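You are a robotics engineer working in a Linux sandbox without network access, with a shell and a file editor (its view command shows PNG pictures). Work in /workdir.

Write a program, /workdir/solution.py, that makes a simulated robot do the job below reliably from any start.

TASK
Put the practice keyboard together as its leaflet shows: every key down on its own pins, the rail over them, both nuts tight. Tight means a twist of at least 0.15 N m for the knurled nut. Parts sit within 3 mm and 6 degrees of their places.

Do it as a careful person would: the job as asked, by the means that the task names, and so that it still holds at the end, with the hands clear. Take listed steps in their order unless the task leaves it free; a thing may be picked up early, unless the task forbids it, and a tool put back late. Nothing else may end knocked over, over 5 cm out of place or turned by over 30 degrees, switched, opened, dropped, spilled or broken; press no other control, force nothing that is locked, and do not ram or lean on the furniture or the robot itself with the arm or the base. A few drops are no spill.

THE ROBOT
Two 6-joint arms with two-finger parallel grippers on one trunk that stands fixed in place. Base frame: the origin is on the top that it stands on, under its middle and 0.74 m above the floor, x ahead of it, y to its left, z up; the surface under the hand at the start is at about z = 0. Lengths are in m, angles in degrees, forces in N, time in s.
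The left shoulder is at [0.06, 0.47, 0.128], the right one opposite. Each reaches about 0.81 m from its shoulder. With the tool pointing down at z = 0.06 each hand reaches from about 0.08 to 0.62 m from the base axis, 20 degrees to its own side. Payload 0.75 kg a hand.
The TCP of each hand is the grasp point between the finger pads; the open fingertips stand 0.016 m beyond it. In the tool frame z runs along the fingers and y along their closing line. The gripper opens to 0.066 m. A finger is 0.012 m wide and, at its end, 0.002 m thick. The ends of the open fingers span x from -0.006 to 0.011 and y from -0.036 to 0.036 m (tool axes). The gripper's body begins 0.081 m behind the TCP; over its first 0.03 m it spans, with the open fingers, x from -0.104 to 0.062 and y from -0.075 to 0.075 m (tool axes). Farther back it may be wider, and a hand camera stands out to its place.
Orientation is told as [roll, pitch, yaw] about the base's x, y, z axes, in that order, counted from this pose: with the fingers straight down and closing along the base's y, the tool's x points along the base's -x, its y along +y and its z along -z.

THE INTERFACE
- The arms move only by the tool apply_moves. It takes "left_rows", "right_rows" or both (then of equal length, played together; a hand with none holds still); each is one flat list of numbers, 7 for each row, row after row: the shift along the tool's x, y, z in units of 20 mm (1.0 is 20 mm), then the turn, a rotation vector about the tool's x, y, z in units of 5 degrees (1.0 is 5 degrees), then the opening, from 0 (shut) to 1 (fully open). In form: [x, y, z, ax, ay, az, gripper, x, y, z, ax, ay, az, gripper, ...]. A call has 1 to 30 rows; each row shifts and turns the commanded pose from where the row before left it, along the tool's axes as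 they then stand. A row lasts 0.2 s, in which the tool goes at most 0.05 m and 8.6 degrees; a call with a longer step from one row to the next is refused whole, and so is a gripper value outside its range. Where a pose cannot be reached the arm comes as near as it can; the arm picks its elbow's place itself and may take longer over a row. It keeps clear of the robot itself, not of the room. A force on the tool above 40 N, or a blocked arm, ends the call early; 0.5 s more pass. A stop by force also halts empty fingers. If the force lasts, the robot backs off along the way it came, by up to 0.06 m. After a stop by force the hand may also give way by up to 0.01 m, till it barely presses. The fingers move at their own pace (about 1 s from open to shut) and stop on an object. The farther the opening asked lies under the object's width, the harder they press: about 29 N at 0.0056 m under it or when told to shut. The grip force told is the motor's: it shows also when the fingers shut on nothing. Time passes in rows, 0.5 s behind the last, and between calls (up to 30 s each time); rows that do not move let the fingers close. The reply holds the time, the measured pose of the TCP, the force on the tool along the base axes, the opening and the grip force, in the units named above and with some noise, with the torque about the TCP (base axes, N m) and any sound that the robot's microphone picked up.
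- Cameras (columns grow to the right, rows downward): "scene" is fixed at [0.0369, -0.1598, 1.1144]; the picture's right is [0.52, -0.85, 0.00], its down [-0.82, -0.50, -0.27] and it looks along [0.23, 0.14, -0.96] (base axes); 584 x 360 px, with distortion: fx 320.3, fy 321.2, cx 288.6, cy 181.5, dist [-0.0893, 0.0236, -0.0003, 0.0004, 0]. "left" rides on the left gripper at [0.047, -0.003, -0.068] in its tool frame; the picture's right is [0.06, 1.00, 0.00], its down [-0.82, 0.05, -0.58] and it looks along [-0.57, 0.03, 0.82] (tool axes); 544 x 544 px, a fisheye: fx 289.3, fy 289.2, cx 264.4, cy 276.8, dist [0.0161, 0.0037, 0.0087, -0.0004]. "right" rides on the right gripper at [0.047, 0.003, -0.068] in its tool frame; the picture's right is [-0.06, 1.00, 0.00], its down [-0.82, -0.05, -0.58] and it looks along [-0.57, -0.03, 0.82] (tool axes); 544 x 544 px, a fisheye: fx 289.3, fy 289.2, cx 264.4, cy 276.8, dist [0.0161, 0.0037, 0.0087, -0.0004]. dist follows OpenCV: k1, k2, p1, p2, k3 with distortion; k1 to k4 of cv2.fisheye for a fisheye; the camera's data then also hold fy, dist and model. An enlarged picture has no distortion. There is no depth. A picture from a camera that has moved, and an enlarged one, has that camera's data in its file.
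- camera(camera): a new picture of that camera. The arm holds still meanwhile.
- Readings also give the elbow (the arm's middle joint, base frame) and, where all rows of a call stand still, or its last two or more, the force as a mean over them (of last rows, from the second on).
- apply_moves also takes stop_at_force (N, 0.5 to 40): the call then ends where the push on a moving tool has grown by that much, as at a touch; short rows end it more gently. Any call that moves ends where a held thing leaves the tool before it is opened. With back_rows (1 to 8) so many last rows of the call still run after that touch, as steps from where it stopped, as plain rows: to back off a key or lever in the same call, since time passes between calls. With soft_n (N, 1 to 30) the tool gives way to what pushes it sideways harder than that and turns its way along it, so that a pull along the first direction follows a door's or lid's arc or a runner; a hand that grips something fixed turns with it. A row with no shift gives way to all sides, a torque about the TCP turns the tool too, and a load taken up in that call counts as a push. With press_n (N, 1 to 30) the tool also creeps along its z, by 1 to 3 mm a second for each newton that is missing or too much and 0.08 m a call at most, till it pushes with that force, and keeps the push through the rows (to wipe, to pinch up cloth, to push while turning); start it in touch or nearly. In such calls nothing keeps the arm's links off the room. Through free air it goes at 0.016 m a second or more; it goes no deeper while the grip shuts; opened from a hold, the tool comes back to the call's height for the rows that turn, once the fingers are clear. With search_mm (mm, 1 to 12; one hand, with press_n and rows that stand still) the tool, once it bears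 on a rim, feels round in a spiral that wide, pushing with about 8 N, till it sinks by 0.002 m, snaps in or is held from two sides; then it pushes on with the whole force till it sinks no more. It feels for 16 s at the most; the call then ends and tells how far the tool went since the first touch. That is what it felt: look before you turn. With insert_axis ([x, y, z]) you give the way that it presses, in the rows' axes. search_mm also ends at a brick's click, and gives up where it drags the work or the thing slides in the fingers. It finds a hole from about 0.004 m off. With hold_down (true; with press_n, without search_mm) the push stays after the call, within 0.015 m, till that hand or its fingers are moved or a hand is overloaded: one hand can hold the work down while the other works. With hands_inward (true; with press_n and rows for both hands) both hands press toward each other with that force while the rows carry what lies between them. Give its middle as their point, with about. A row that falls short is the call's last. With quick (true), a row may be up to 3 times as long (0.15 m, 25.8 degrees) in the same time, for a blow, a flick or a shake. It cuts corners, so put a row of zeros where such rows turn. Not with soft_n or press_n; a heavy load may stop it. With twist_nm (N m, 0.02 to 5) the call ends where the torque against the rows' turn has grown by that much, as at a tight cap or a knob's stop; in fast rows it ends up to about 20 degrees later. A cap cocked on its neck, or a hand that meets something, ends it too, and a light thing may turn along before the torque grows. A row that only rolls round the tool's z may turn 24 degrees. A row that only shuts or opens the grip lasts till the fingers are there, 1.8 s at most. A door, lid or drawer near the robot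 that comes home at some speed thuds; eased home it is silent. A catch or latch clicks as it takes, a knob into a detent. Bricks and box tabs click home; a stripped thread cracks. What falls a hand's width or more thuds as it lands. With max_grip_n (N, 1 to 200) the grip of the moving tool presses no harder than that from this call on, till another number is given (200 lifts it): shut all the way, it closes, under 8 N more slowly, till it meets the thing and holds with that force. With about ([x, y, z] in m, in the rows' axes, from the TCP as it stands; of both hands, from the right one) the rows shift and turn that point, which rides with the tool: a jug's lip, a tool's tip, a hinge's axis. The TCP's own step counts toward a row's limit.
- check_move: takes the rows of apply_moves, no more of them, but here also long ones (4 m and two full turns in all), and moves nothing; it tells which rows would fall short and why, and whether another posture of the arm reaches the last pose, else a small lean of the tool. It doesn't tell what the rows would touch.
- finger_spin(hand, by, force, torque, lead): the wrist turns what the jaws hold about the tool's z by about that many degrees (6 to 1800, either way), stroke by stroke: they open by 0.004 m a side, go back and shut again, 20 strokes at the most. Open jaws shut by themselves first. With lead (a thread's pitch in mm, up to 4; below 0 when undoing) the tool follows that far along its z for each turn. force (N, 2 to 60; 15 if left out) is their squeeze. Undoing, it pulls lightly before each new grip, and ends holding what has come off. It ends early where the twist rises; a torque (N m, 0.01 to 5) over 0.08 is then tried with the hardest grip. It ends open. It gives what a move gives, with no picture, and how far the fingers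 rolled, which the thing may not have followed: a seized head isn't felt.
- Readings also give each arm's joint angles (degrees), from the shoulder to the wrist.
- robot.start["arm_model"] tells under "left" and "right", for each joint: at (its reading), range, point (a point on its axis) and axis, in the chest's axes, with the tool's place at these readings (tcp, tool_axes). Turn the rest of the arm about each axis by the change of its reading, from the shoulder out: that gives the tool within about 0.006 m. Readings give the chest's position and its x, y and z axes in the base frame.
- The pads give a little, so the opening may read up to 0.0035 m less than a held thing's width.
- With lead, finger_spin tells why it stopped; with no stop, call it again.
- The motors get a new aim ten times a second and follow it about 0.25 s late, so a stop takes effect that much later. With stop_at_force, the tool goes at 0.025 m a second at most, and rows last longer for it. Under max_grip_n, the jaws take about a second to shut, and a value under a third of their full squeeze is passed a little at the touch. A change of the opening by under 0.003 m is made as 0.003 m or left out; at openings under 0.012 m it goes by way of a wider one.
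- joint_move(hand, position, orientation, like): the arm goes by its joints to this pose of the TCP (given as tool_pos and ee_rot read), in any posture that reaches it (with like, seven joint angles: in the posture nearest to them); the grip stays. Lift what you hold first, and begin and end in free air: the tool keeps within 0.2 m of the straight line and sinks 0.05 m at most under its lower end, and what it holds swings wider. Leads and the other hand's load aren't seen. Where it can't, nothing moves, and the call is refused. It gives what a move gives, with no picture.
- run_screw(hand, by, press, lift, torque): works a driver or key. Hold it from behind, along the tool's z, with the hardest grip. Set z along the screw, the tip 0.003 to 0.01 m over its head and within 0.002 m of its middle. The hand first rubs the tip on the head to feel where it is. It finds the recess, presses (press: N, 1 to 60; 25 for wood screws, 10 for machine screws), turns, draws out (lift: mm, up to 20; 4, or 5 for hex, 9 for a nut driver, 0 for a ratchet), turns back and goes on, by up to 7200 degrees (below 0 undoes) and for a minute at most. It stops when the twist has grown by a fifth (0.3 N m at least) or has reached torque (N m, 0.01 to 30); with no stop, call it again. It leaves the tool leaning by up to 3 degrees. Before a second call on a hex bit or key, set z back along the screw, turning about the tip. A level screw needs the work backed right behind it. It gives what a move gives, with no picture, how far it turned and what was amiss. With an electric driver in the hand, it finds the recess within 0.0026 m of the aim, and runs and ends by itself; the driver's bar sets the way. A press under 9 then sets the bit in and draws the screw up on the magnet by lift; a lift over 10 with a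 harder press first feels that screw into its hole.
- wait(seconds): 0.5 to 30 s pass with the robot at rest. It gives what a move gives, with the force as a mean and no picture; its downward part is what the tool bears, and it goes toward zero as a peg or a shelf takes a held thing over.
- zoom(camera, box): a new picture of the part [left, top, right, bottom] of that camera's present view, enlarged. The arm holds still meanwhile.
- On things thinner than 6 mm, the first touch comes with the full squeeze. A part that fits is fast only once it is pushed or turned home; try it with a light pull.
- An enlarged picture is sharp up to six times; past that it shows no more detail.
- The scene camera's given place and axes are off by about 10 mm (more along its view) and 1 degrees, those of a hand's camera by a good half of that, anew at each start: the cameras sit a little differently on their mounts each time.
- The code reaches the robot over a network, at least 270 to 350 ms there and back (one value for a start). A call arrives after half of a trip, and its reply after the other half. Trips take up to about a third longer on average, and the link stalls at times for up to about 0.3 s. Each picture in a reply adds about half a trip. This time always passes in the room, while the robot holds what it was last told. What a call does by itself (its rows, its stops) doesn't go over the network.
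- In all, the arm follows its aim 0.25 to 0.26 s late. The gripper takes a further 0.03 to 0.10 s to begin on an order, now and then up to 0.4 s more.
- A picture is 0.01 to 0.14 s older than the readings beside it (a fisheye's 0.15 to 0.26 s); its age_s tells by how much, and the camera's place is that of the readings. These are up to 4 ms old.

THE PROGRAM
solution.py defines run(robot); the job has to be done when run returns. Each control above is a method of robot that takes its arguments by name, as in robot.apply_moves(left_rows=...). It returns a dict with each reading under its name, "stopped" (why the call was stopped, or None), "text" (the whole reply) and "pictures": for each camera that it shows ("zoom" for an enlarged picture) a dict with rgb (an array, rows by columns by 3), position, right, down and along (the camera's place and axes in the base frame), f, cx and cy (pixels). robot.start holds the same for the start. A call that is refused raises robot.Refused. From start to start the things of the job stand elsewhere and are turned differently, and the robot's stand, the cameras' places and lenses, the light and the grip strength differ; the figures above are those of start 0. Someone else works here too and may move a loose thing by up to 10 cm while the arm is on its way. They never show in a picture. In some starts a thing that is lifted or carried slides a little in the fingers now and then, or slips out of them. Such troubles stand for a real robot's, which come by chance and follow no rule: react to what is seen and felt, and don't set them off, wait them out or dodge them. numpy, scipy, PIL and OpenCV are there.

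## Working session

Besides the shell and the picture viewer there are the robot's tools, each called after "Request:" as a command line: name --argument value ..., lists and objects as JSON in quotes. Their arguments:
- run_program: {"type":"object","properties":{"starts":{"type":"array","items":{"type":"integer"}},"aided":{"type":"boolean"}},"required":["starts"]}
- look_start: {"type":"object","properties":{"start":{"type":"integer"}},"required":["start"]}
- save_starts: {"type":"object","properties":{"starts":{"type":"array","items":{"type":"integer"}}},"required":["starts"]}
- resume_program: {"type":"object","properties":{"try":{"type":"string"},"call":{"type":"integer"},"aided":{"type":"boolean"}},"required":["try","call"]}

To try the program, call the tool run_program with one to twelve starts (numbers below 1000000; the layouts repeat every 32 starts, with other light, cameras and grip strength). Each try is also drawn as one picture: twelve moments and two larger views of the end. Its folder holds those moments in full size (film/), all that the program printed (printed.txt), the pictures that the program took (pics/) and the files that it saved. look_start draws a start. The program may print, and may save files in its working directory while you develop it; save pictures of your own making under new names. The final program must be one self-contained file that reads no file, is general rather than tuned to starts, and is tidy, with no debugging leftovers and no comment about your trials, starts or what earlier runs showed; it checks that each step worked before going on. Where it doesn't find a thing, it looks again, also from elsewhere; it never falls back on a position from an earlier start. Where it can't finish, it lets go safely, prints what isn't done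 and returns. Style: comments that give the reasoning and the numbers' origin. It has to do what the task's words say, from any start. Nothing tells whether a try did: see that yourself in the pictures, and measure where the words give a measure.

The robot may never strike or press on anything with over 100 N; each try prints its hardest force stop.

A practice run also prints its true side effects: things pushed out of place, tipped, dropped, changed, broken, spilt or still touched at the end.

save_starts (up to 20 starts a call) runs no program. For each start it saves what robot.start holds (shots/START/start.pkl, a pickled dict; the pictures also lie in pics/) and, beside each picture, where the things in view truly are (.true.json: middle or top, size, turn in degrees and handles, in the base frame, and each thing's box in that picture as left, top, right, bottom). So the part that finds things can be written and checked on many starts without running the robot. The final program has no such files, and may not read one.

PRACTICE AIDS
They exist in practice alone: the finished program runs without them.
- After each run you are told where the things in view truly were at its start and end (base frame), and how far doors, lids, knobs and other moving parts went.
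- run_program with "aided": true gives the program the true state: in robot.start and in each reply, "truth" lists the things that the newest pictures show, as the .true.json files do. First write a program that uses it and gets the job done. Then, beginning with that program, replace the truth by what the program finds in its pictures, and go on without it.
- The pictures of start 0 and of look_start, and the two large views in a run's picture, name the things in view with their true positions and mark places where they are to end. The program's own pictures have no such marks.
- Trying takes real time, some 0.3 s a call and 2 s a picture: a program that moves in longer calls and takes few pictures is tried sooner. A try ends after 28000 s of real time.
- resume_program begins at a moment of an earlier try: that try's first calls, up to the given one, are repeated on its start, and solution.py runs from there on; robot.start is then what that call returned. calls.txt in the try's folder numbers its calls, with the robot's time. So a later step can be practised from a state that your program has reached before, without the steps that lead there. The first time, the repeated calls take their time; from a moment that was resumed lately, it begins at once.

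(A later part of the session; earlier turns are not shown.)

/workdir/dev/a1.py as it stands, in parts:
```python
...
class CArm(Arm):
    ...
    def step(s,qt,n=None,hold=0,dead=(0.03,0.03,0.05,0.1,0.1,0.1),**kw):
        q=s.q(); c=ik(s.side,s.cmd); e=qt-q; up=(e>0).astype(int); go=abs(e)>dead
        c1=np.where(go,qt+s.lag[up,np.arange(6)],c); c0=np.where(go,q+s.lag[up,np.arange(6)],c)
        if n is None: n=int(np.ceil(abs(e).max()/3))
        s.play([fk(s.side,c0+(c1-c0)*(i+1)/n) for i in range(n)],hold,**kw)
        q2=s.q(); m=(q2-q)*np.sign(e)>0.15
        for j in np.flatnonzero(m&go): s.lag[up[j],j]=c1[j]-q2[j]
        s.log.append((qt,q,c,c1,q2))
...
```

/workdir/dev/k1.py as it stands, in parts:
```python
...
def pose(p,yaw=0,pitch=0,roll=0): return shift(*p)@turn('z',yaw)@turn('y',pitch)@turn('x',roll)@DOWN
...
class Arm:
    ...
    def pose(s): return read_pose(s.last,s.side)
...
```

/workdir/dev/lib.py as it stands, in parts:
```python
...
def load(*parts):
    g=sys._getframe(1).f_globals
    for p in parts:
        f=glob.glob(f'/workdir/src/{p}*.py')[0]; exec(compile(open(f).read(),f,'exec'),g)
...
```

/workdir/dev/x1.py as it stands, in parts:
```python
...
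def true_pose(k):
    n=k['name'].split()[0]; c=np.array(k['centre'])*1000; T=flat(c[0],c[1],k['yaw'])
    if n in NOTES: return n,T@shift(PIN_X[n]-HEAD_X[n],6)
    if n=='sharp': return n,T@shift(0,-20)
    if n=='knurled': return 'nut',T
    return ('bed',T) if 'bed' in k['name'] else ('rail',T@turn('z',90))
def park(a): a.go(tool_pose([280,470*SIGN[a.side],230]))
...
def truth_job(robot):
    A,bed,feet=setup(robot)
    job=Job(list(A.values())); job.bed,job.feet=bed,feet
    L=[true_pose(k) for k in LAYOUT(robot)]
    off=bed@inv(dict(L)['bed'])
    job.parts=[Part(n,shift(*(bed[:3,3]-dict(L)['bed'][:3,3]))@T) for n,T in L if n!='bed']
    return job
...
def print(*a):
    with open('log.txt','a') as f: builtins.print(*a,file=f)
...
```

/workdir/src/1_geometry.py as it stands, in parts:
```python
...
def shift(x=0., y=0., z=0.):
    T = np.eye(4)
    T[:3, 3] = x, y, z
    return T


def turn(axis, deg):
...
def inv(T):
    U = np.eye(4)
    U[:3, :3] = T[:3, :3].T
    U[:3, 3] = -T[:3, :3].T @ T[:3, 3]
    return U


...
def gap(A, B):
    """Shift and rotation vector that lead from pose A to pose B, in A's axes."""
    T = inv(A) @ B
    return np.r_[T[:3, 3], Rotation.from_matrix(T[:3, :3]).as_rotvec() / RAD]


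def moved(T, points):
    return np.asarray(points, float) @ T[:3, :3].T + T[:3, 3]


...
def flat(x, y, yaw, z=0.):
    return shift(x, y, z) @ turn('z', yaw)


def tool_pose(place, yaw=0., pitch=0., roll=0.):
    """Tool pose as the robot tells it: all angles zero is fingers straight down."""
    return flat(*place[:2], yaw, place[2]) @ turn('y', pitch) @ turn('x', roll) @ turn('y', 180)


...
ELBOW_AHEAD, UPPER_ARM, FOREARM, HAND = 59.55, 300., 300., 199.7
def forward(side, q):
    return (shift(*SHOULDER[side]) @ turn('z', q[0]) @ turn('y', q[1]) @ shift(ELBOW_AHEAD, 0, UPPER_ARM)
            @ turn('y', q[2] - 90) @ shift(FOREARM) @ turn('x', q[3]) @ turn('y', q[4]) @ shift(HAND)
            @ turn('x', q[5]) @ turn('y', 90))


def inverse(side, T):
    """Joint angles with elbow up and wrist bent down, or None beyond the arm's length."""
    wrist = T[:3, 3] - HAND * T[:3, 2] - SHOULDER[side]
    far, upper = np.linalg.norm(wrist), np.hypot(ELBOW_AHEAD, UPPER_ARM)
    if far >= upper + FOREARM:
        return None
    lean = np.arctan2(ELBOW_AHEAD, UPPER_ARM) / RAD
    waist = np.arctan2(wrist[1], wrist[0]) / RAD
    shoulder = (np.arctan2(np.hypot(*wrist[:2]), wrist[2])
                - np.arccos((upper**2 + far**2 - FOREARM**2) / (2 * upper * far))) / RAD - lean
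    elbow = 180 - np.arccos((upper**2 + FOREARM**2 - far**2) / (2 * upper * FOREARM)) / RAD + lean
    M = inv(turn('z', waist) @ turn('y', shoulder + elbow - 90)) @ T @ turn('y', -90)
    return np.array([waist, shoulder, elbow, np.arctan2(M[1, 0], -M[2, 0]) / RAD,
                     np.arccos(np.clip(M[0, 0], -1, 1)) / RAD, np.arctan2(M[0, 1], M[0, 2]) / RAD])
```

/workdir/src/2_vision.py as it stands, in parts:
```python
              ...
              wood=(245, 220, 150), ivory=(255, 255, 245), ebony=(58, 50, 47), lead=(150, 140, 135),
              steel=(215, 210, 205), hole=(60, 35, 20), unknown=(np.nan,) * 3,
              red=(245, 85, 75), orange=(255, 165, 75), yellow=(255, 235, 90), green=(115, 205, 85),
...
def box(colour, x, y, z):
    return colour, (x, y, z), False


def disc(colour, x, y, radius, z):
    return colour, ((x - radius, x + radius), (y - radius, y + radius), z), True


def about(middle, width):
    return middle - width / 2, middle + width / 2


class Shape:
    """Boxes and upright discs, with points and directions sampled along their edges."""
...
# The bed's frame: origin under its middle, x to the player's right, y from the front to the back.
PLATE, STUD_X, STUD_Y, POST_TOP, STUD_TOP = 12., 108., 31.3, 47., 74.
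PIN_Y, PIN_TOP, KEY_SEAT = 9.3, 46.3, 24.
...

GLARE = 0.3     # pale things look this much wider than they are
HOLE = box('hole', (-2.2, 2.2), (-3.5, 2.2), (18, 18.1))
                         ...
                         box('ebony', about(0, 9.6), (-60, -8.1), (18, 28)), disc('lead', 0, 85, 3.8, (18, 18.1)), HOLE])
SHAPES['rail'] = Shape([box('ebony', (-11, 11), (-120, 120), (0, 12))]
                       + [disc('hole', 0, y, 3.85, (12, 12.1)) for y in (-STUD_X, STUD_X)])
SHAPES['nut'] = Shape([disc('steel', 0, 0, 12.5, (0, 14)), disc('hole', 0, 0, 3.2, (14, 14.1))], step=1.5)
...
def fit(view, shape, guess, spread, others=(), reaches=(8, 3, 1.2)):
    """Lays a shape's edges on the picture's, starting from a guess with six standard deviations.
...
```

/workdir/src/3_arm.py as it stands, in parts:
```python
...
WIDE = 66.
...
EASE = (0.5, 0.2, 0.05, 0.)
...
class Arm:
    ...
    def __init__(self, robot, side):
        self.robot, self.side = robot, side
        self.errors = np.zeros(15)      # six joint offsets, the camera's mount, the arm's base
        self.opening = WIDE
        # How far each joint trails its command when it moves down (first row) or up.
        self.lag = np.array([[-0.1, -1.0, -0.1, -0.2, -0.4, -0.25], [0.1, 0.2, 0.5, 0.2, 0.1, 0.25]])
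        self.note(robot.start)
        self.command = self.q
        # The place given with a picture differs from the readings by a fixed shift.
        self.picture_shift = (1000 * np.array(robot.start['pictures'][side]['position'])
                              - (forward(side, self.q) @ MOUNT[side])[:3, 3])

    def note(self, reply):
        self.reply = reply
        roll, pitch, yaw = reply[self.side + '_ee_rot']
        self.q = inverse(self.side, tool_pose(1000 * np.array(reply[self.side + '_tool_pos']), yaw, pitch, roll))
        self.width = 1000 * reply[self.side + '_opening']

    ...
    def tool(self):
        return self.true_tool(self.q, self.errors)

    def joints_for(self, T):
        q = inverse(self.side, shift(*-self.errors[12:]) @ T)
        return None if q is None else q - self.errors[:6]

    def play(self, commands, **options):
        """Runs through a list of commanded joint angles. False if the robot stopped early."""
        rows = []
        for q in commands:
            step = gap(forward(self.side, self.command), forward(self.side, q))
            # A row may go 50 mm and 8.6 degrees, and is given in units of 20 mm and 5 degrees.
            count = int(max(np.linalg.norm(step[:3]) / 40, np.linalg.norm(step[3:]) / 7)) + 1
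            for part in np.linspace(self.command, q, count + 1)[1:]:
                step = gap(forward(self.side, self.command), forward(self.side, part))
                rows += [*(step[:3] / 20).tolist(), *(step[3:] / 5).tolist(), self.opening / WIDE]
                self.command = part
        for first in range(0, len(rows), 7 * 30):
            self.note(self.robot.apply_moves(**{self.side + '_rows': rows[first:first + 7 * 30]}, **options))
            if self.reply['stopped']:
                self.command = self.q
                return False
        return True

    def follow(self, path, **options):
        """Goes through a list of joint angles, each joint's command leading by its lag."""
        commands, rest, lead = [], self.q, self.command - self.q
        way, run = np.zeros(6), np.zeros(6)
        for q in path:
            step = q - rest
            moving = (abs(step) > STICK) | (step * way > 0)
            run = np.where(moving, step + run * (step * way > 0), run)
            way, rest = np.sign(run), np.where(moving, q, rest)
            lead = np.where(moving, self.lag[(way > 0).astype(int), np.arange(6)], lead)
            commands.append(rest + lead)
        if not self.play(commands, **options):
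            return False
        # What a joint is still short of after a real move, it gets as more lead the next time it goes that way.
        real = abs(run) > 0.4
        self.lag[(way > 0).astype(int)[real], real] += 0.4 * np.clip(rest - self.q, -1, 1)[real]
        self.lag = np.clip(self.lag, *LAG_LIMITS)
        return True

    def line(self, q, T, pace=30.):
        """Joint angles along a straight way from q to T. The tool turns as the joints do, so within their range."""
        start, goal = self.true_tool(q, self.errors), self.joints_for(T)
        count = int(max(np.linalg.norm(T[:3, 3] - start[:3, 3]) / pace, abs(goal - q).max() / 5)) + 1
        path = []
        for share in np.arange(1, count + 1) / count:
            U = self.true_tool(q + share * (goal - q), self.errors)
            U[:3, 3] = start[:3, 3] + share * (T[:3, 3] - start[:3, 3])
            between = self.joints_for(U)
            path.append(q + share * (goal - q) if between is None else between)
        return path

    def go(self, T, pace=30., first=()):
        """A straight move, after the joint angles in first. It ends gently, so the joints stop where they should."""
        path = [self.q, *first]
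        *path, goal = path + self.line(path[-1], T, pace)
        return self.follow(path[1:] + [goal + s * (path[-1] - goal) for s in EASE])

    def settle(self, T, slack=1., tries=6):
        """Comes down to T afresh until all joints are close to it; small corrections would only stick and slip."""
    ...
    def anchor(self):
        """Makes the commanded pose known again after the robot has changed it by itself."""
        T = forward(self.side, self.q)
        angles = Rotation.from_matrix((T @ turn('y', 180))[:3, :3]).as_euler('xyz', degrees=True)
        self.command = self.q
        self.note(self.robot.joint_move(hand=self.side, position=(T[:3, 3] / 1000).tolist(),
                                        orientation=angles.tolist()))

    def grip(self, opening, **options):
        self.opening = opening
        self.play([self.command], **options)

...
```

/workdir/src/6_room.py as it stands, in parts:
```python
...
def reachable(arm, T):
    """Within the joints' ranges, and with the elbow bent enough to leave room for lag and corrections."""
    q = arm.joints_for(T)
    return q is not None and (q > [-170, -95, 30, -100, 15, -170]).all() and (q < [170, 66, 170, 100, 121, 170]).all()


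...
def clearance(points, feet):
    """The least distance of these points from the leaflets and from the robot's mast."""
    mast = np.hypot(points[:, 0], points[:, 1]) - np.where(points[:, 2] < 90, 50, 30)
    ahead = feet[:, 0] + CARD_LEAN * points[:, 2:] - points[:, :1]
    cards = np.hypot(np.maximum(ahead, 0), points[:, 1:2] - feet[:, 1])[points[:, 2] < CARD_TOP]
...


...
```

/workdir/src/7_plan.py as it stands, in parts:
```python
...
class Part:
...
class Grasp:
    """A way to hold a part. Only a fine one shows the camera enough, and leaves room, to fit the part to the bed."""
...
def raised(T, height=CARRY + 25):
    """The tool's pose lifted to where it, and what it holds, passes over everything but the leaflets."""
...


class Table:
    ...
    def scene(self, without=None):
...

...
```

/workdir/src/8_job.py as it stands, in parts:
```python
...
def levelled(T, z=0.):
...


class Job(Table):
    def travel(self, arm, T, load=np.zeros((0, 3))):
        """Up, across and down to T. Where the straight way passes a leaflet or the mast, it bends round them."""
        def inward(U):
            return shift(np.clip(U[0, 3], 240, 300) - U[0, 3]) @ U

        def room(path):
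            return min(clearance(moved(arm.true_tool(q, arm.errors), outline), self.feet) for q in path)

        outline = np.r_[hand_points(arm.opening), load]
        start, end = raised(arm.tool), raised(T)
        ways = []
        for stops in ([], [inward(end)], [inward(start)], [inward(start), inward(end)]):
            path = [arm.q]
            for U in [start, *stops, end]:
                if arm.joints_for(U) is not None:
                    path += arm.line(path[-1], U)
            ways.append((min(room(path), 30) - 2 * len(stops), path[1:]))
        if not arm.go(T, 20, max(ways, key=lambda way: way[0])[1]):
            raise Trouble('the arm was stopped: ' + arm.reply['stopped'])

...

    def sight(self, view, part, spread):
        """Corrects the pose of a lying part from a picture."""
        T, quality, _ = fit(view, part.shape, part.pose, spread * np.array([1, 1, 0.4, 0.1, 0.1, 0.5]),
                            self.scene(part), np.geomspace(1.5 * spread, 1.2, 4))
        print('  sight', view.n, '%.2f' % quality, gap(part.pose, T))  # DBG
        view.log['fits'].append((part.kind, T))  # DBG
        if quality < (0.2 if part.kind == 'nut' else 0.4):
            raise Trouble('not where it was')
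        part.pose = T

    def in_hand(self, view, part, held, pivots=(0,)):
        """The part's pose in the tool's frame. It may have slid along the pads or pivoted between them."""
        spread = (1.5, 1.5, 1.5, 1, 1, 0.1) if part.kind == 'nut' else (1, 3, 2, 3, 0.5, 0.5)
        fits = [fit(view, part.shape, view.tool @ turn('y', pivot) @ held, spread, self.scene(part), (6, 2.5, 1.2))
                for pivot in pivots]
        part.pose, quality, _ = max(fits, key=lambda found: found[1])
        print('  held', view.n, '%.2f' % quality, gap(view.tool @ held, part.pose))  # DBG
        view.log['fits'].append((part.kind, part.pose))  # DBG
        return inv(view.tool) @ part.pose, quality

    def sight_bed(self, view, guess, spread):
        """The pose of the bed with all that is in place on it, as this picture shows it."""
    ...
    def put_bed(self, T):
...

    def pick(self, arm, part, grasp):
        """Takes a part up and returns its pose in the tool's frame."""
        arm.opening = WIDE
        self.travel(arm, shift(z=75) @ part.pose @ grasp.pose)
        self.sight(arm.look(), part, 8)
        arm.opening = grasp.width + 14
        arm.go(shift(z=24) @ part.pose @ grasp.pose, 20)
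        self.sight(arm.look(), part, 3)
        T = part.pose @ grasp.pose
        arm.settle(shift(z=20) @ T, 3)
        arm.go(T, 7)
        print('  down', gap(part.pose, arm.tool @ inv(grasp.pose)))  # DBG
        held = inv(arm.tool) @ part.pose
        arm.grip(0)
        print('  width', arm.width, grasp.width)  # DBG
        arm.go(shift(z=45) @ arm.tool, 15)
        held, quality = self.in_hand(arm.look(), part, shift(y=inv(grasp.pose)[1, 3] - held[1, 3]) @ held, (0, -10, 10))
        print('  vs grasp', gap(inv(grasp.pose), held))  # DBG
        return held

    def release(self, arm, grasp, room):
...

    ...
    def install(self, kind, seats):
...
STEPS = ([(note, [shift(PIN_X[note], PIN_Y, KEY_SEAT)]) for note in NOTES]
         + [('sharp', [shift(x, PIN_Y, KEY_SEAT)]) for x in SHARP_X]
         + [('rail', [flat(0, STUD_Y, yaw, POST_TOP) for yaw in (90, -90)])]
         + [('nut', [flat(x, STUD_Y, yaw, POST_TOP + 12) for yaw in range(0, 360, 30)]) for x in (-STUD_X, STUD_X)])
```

```bash
cd /workdir && python3 - <<'E'
import re
def sub(f,a,b,n=1):
    s=open(f).read(); assert a in s,(f,a); open(f,'w').write(s.replace(a,b) if n==0 else s.replace(a,b,n))
f='src/1_geometry.py'
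sub(f,'''"""Joint angles with elbow up and wrist bent down, or None beyond the arm's length."""''','''"""Joint angles with elbow up and wrist bent down. Beyond its length the arm comes out straight."""''')
sub(f,'''    far, upper = np.linalg.norm(wrist), np.hypot(ELBOW_AHEAD, UPPER_ARM)
    if far >= upper + FOREARM:
        return None
''','''    upper = np.hypot(ELBOW_AHEAD, UPPER_ARM)
    far = np.clip(np.linalg.norm(wrist), 10, upper + FOREARM - 1e-6)
''')
f='src/2_vision.py'
sub(f,"hole=(60, 35, 20), unknown","hole=(60, 35, 20), slate=(75, 75, 77), black=(25, 25, 25), unknown")
sub(f,"12., 108., 31.3, 47., 74.","12., 108., 31.3, 49., 75.")
sub(f,"""Shape([box('ebony', (-11, 11), (-120, 120), (0, 12))]
                       + [disc('hole', 0, y,""","""Shape([box('slate', about(0, 22 - GLARE), about(0, 240 - GLARE), (0, 12))]
                       + [disc('black', 0, y,""")
sub(f,"# pale things look this much wider than they are","# pale things look this much wider than they are, and dark ones narrower")
f='src/3_arm.py'
sub(f,'''        q = inverse(self.side, shift(*-self.errors[12:]) @ T)
        return None if q is None else q - self.errors[:6]
''','''        return inverse(self.side, shift(*-self.errors[12:]) @ T) - self.errors[:6]
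''')
sub(f,'''            # A row may go 50 mm and 8.6 degrees, and is given in units of 20 mm and 5 degrees.
            count = int(max(np.linalg.norm(step[:3]) / 40, np.linalg.norm(step[3:]) / 7)) + 1
''','''            # A row may go 50 mm and 8.6 degrees, or roll by 24, and is given in units of 20 mm and 5 degrees.
            most = 22 if abs(step[:5]).max() < 1e-6 else 7
            count = int(max(np.linalg.norm(step[:3]) / 40, np.linalg.norm(step[3:]) / most)) + 1
''')
sub(f,"step = gap(forward(self.side, self.command), forward(self.side, part))\n","step = gap(forward(self.side, self.command), forward(self.side, part)).round(7)\n")
sub(f,'''                self.command = self.q
                return False''','''                self.command, self.adrift = self.q, True
                return False''')
sub(f,"        self.command = self.q\n        # The place","        self.command, self.adrift = self.q, False\n        # The place")
sub(f,"def follow(self, path, **options):","def follow(self, path, free=True, **options):")
sub(f,"real = abs(run) > 0.4","real = (abs(run) > 0.4) & free")
sub(f,"path.append(q + share * (goal - q) if between is None else between)","path.append(between if between[2] > 25 else q + share * (goal - q))")
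sub(f,"def go(self, T, pace=30., first=()):","def go(self, T, pace=30., first=(), free=True):")
sub(f,"for s in EASE])\n\n    def settle","for s in EASE], free)\n\n    def settle")
sub(f,'''        self.command = self.q
        self.note(self.robot.joint_move(hand=self.side, position=(T[:3, 3] / 1000).tolist(),
                                        orientation=angles.tolist()))''','''        self.command, self.adrift = self.q, False
        self.note(self.robot.joint_move(hand=self.side, position=(T[:3, 3] / 1000).tolist(),
                                        orientation=angles.tolist(), like=list(self.reply[self.side + '_joint angles'])))''')
f='src/6_room.py'
sub(f,"return q is not None and (q >","return (q >")
sub(f,"reachable(arm, T @ shift(z=15)) and T[2, 3] > 140 \\\n","reachable(arm, T) and reachable(arm, T @ shift(z=15)) and T[2, 3] > 140 \\\n")
f='src/8_job.py'
sub(f,'''                if arm.joints_for(U) is not None:
''','''                if reachable(arm, U):
''')
sub(f,'''        T, quality, _ = fit(view, part.shape, part.pose, spread * np.array([1, 1, 0.4, 0.1, 0.1, 0.5]),
                            self.scene(part), np.geomspace(1.5 * spread, 1.2, 4))''','''        T, quality, _ = fit(view, part.shape, levelled(part.pose), (spread, spread if along is None else along, 1, 0.4, 0.4, spread / 2),
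                            self.scene(part), np.geomspace(1.5 * spread, 1.2, 4))''')
sub(f,"def sight(self, view, part, spread):","def sight(self, view, part, spread, along=None):")
sub(f,"spread = (1.5, 1.5, 1.5, 1, 1, 0.1) if part.kind == 'nut' else (1, 3, 2, 3, 0.5, 0.5)","spread = {'nut': (1.5, 1.5, 1.5, 1, 1, 0.1), 'rail': (1, 0.3, 0.7, 3, 0.5, 0.5)}.get(part.kind, (1, 3, 2, 3, 0.5, 0.5))")
sub(f,'''        self.travel(arm, shift(z=75) @ part.pose @ grasp.pose)
''','''        hover = shift(z=75) @ part.pose @ grasp.pose
        both_ends = part.kind == 'rail' and reachable(arm, raised(hover @ shift(40)))
        self.travel(arm, raised(hover @ shift(40)) if both_ends else hover)
''')
sub(f,"self.sight(arm.look(), part, 3)","self.sight(arm.look(), part, 3, 0.5 if both_ends else None)")
E
cat > dev/m2.py <<'E'
def tr(r,*names): return [(k['name'][:7],k['centre'],k['tilt'],k['yaw']) for k in r.get('truth') or [] if any(n in k['name'] for n in names)]
def rub(arm,above,entry,deep,press=4):
    def here(): return moved(inv(above.seat),(arm.tool@above.held)[:3,3])
    centre,level,turns=above.offset[:2],entry,0
    for n in range(14):
        r=1.2+0.8*(turns+np.arange(1,13)/12); a=np.arange(1,13)*np.pi/6
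        h=max(min(here()[2],entry)-press,0)
        arm.follow([arm.joints_for(above(h,*(centre+p))) for p in r[:,None]*np.c_[np.cos(a),np.sin(a)]],False)
        print('   rub',n,turns,here(),arm.reply[arm.side+'_force'],tr(arm.reply,'rail' if deep>10 else 'nut'))
        turns+=1
        if here()[2]<level-2.5: centre,level,turns=here()[:2],here()[2],0
        if here()[2]<entry-deep: return True
        if turns>6: break
    return False
def builtin(arm,above,entry,deep):
    def here(): return moved(inv(above.seat),(arm.tool@above.held)[:3,3])
    for n in range(3):
        r=arm.robot.apply_moves(**{arm.side+'_rows':[0,0,0,0,0,0,0]*3},press_n=8,search_mm=5); arm.note(r); arm.command=arm.q; arm.adrift=True
        print('   search',n,here(),r['t'],r['stopped'],[l for l in r['text'].split('\n') if not l.startswith(('left_','right_','t:','chest'))],tr(r,'rail' if deep>10 else 'nut'))
        if here()[2]<entry-deep: return True
    return False
def fit_on(self,arm,part,grasp,held,seat):
    rng=np.random.default_rng(int(abs(self.bed[0,3]*1000)))
    def above(h,x=0,y=0):
        above.seat=bed@shift(*seat[:3,3]); above.held=held
        return above.seat@flat(x,y,above.offset[2],h)@shift(*-seat[:3,3])@seat@inv(held)
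    def look(pivots=(0,)):
        nonlocal held,bed
        view=arm.look(); held,quality=self.in_hand(view,part,held,pivots); bed=self.sight_bed(view,bed,2.5 if bed is self.bed else 0.8)
        print('  off',gap(bed@seat,part.pose),tr(view.log,'rail','bed') if part.kind=='rail' else tr(view.log,'nut','bed'))
    bed=self.bed; entry=STUD_TOP-seat[2,3]; above.offset=np.zeros(3); deep=17 if part.kind=='rail' else 4
    overview=bed@shift(0,-25,0)@inv(bed)@raised(above(0))
    self.travel(arm,overview if reachable(arm,overview) else raised(above(0)),moved(held,part.shape.points[::10]))
    look((0,-10,10))
    N=5 if part.kind=='rail' else 1
    for n in range(N+2):
        above.offset=rng.uniform(-1,1,3)*[2.5,1.5,0.3]*(0<n<N-1 and part.kind=='rail')
        arm.go(above(entry+6,*above.offset[:2]),15,arm.line(arm.q,raised(above(0)))*(n==0)); look()
        arm.settle(above(entry+5,*above.offset[:2]))
        arm.go(above(entry-6,*above.offset[:2]),3,free=False)
        t0=arm.reply['t']; print(' TRY',n,above.offset,moved(inv(above.seat),(arm.tool@held)[:3,3]))
        ok=(builtin if VARIANT[0] else rub)(arm,above,entry,deep)
        print(' RESULT',part.kind,VARIANT[0],n,ok,round(arm.reply['t']-t0,1))
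        if ok and not VARIANT[0]: arm.go(shift(z=(bed@seat@inv(held))[2,3]-arm.tool[2,3]+(0 if part.kind=='rail' else 4))@arm.tool,4,free=False)
        look((0,-5,5))
        if ok and n>=N-1: break
        arm.go(shift(z=above(entry+12)[2,3]-arm.tool[2,3])@arm.tool,4,free=False)
        if arm.adrift: arm.anchor()
        look((0,-5,5))
    else: raise RuntimeError('never on')
    self.release(arm,grasp,5)
    if arm.adrift: arm.anchor()
    part.pose=self.bed@seat; part.seat=seat
    self.put_bed(self.sight_bed(arm.look(),bed,2.5))
    if part.kind=='nut': screw(self,arm,part)
def screw(self,arm,part):
    stud=lambda: shift(*moved(self.bed,part.seat[:3,3]))
    best=[]
    for pitch in (0,10,-10,20,-20):
        g=Grasp(0,4,25,0,pitch,0,True,0); run=[]
        for yaw in range(720,0,-10):
            T=stud()@turn('z',yaw)@g.pose
            run=run+[turn('z',yaw)@g.pose] if reachable(arm,T) and reachable(arm,shift(z=30)@T) and clearance(moved(T,g.outline),self.feet)>10 and abs(arm.joints_for(T)[5])<160 else []
            if len(run)>len(best)+3*(pitch!=0): best=run
    print(' strokes of',len(best)*10-10)
    def state(tag): print('  ',tag,arm.reply['t'],'q6 %.1f cmd %.1f'%(arm.q[5],arm.command[5]),'w %.1f'%arm.width,arm.reply[arm.side+'_grasp_force'],'tz',arm.reply[arm.side+'_ft_torque'][2],arm.reply['stopped'],gap(stud(),shift(*moved(arm.tool,[0,0,16])))[:3],tr(arm.reply,'nut','bed'))
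    arm.opening=37
    self.travel(arm,shift(z=25)@stud()@best[0])
    for n in range(12):
        self.put_bed(self.sight_bed(arm.look(),self.bed,2.5))
        arm.settle(shift(z=3)@stud()@best[0],1.5)
        arm.grip(0,max_grip_n=(6,10,15)[VARIANT[1]]); state('gripped')
        ok=arm.follow([arm.joints_for(shift(z=1)@stud()@g) for g in best[::2]],False,twist_nm=0.1); state('stroke %d'%n)
        if not ok: break
        arm.grip(37)
        arm.follow([arm.joints_for(shift(z=3)@stud()@g) for g in best[::-2]+best[:1]])
    arm.grip(37); arm.go(shift(z=25)@arm.tool); arm.anchor()
    self.travel(arm,shift(z=25)@stud()@best[0])
    self.put_bed(self.sight_bed(arm.look(),self.bed,4))
    arm.settle(shift(z=1)@stud()@best[0],1.5)
    arm.grip(0,max_grip_n=200); state('gripped hard')
    if part.seat[0,3]<0:
        for i in range(12):
            arm.play([arm.command+[0,0,0,0,0,2]]); state('step')
            if abs(arm.reply[arm.side+'_ft_torque'][2])>0.6: break
    else:
        ok=arm.play([arm.command+[0,0,0,0,0,1.5*i] for i in range(1,30)],twist_nm=0.25); state('final')
    arm.grip(37); state('open'); arm.go(shift(z=50)@arm.tool); arm.anchor(); v=arm.look(); self.put_bed(self.sight_bed(v,self.bed,4))
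Job.fit_on=fit_on; VARIANT=[0,0]
def main(robot):
    job=truth_job(robot); x=int(round(robot.start['truth'][0]['centre'][1]*1000)); VARIANT[:]=x%2,x//2%3; print('VARIANT',VARIANT)
    for kind,seats in STEPS[13:]:
        TAG[0]=kind
        if kind=='nut' and not any(p.kind=='nut' and p.seat is None for p in job.parts):
            a=job.arms[1]; job.park(job.arms[0])
            for y in (-150,-350,-520):
                job.travel(a,tool_pose((400,y,230),0,-15)); v=a.look()
                for k in v.log['truth']:
                    if 'knurled' in k['name'] and k['centre'][2]<0.02 and not any(p.kind=='nut' and p.seat is None for p in job.parts): job.parts.append(Part(*true_pose(k)))
            if not any(p.kind=='nut' and p.seat is None for p in job.parts): break
        for rep in range(3):
            try: job.install(kind,seats); break
            except Trouble as e:
                print('TROUBLE',e); a=min(job.arms,key=lambda a:np.linalg.norm(a.tool[:2,3]-job.part.pose[:2,3]))
                a.opening=WIDE; a.go(raised(a.tool)); v=a.look()
                c=[true_pose(k)[1] for k in v.log['truth'] if k['name'].split()[0]==kind or kind in k['name']]
                job.part.pose=min(c,key=lambda T:np.linalg.norm(T[:2,3]-job.part.pose[:2,3]))
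    for a in job.arms: job.park(a)
E
cat dev/x1.py dev/m2.py | dev/mk.sh 1 2 3 4 5 6 7 8; python3 -c "import solution"; python3 - <<'E'
import pickle
for s in range(32):
    x=int(round(pickle.load(open(f'/workdir/shots/{s}/start.pkl','rb')).get('truth',[{'centre':[0,0]}])[0]['centre'][1]*1000))
import json,glob
for s in range(32):
    t=json.load(open(glob.glob(f'/workdir/shots/{s}/pics/*scene*.true.json')[0]))['things']; x=int(round(t[0]['centre'][1]*1000)); print(s,(x%2,x//2%3),end='; ')
E
```

```text
0 (1, 2); 1 (0, 1); 2 (0, 0); 3 (0, 0); 4 (0, 2); 5 (0, 2); 6 (1, 1); 7 (1, 1); 8 (1, 1); 9 (1, 2); 10 (1, 2); 11 (1, 0); 12 (0, 0); 13 (0, 1); 14 (1, 1); 15 (1, 2); 16 (1, 2); 17 (1, 1); 18 (0, 2); 19 (0, 2); 20 (1, 1); 21 (1, 1); 22 (1, 0); 23 (0, 2); 24 (1, 0); 25 (1, 1); 26 (1, 2); 27 (1, 1); 28 (1, 0); 29 (1, 0); 30 (0, 2); 31 (0, 0); 
```

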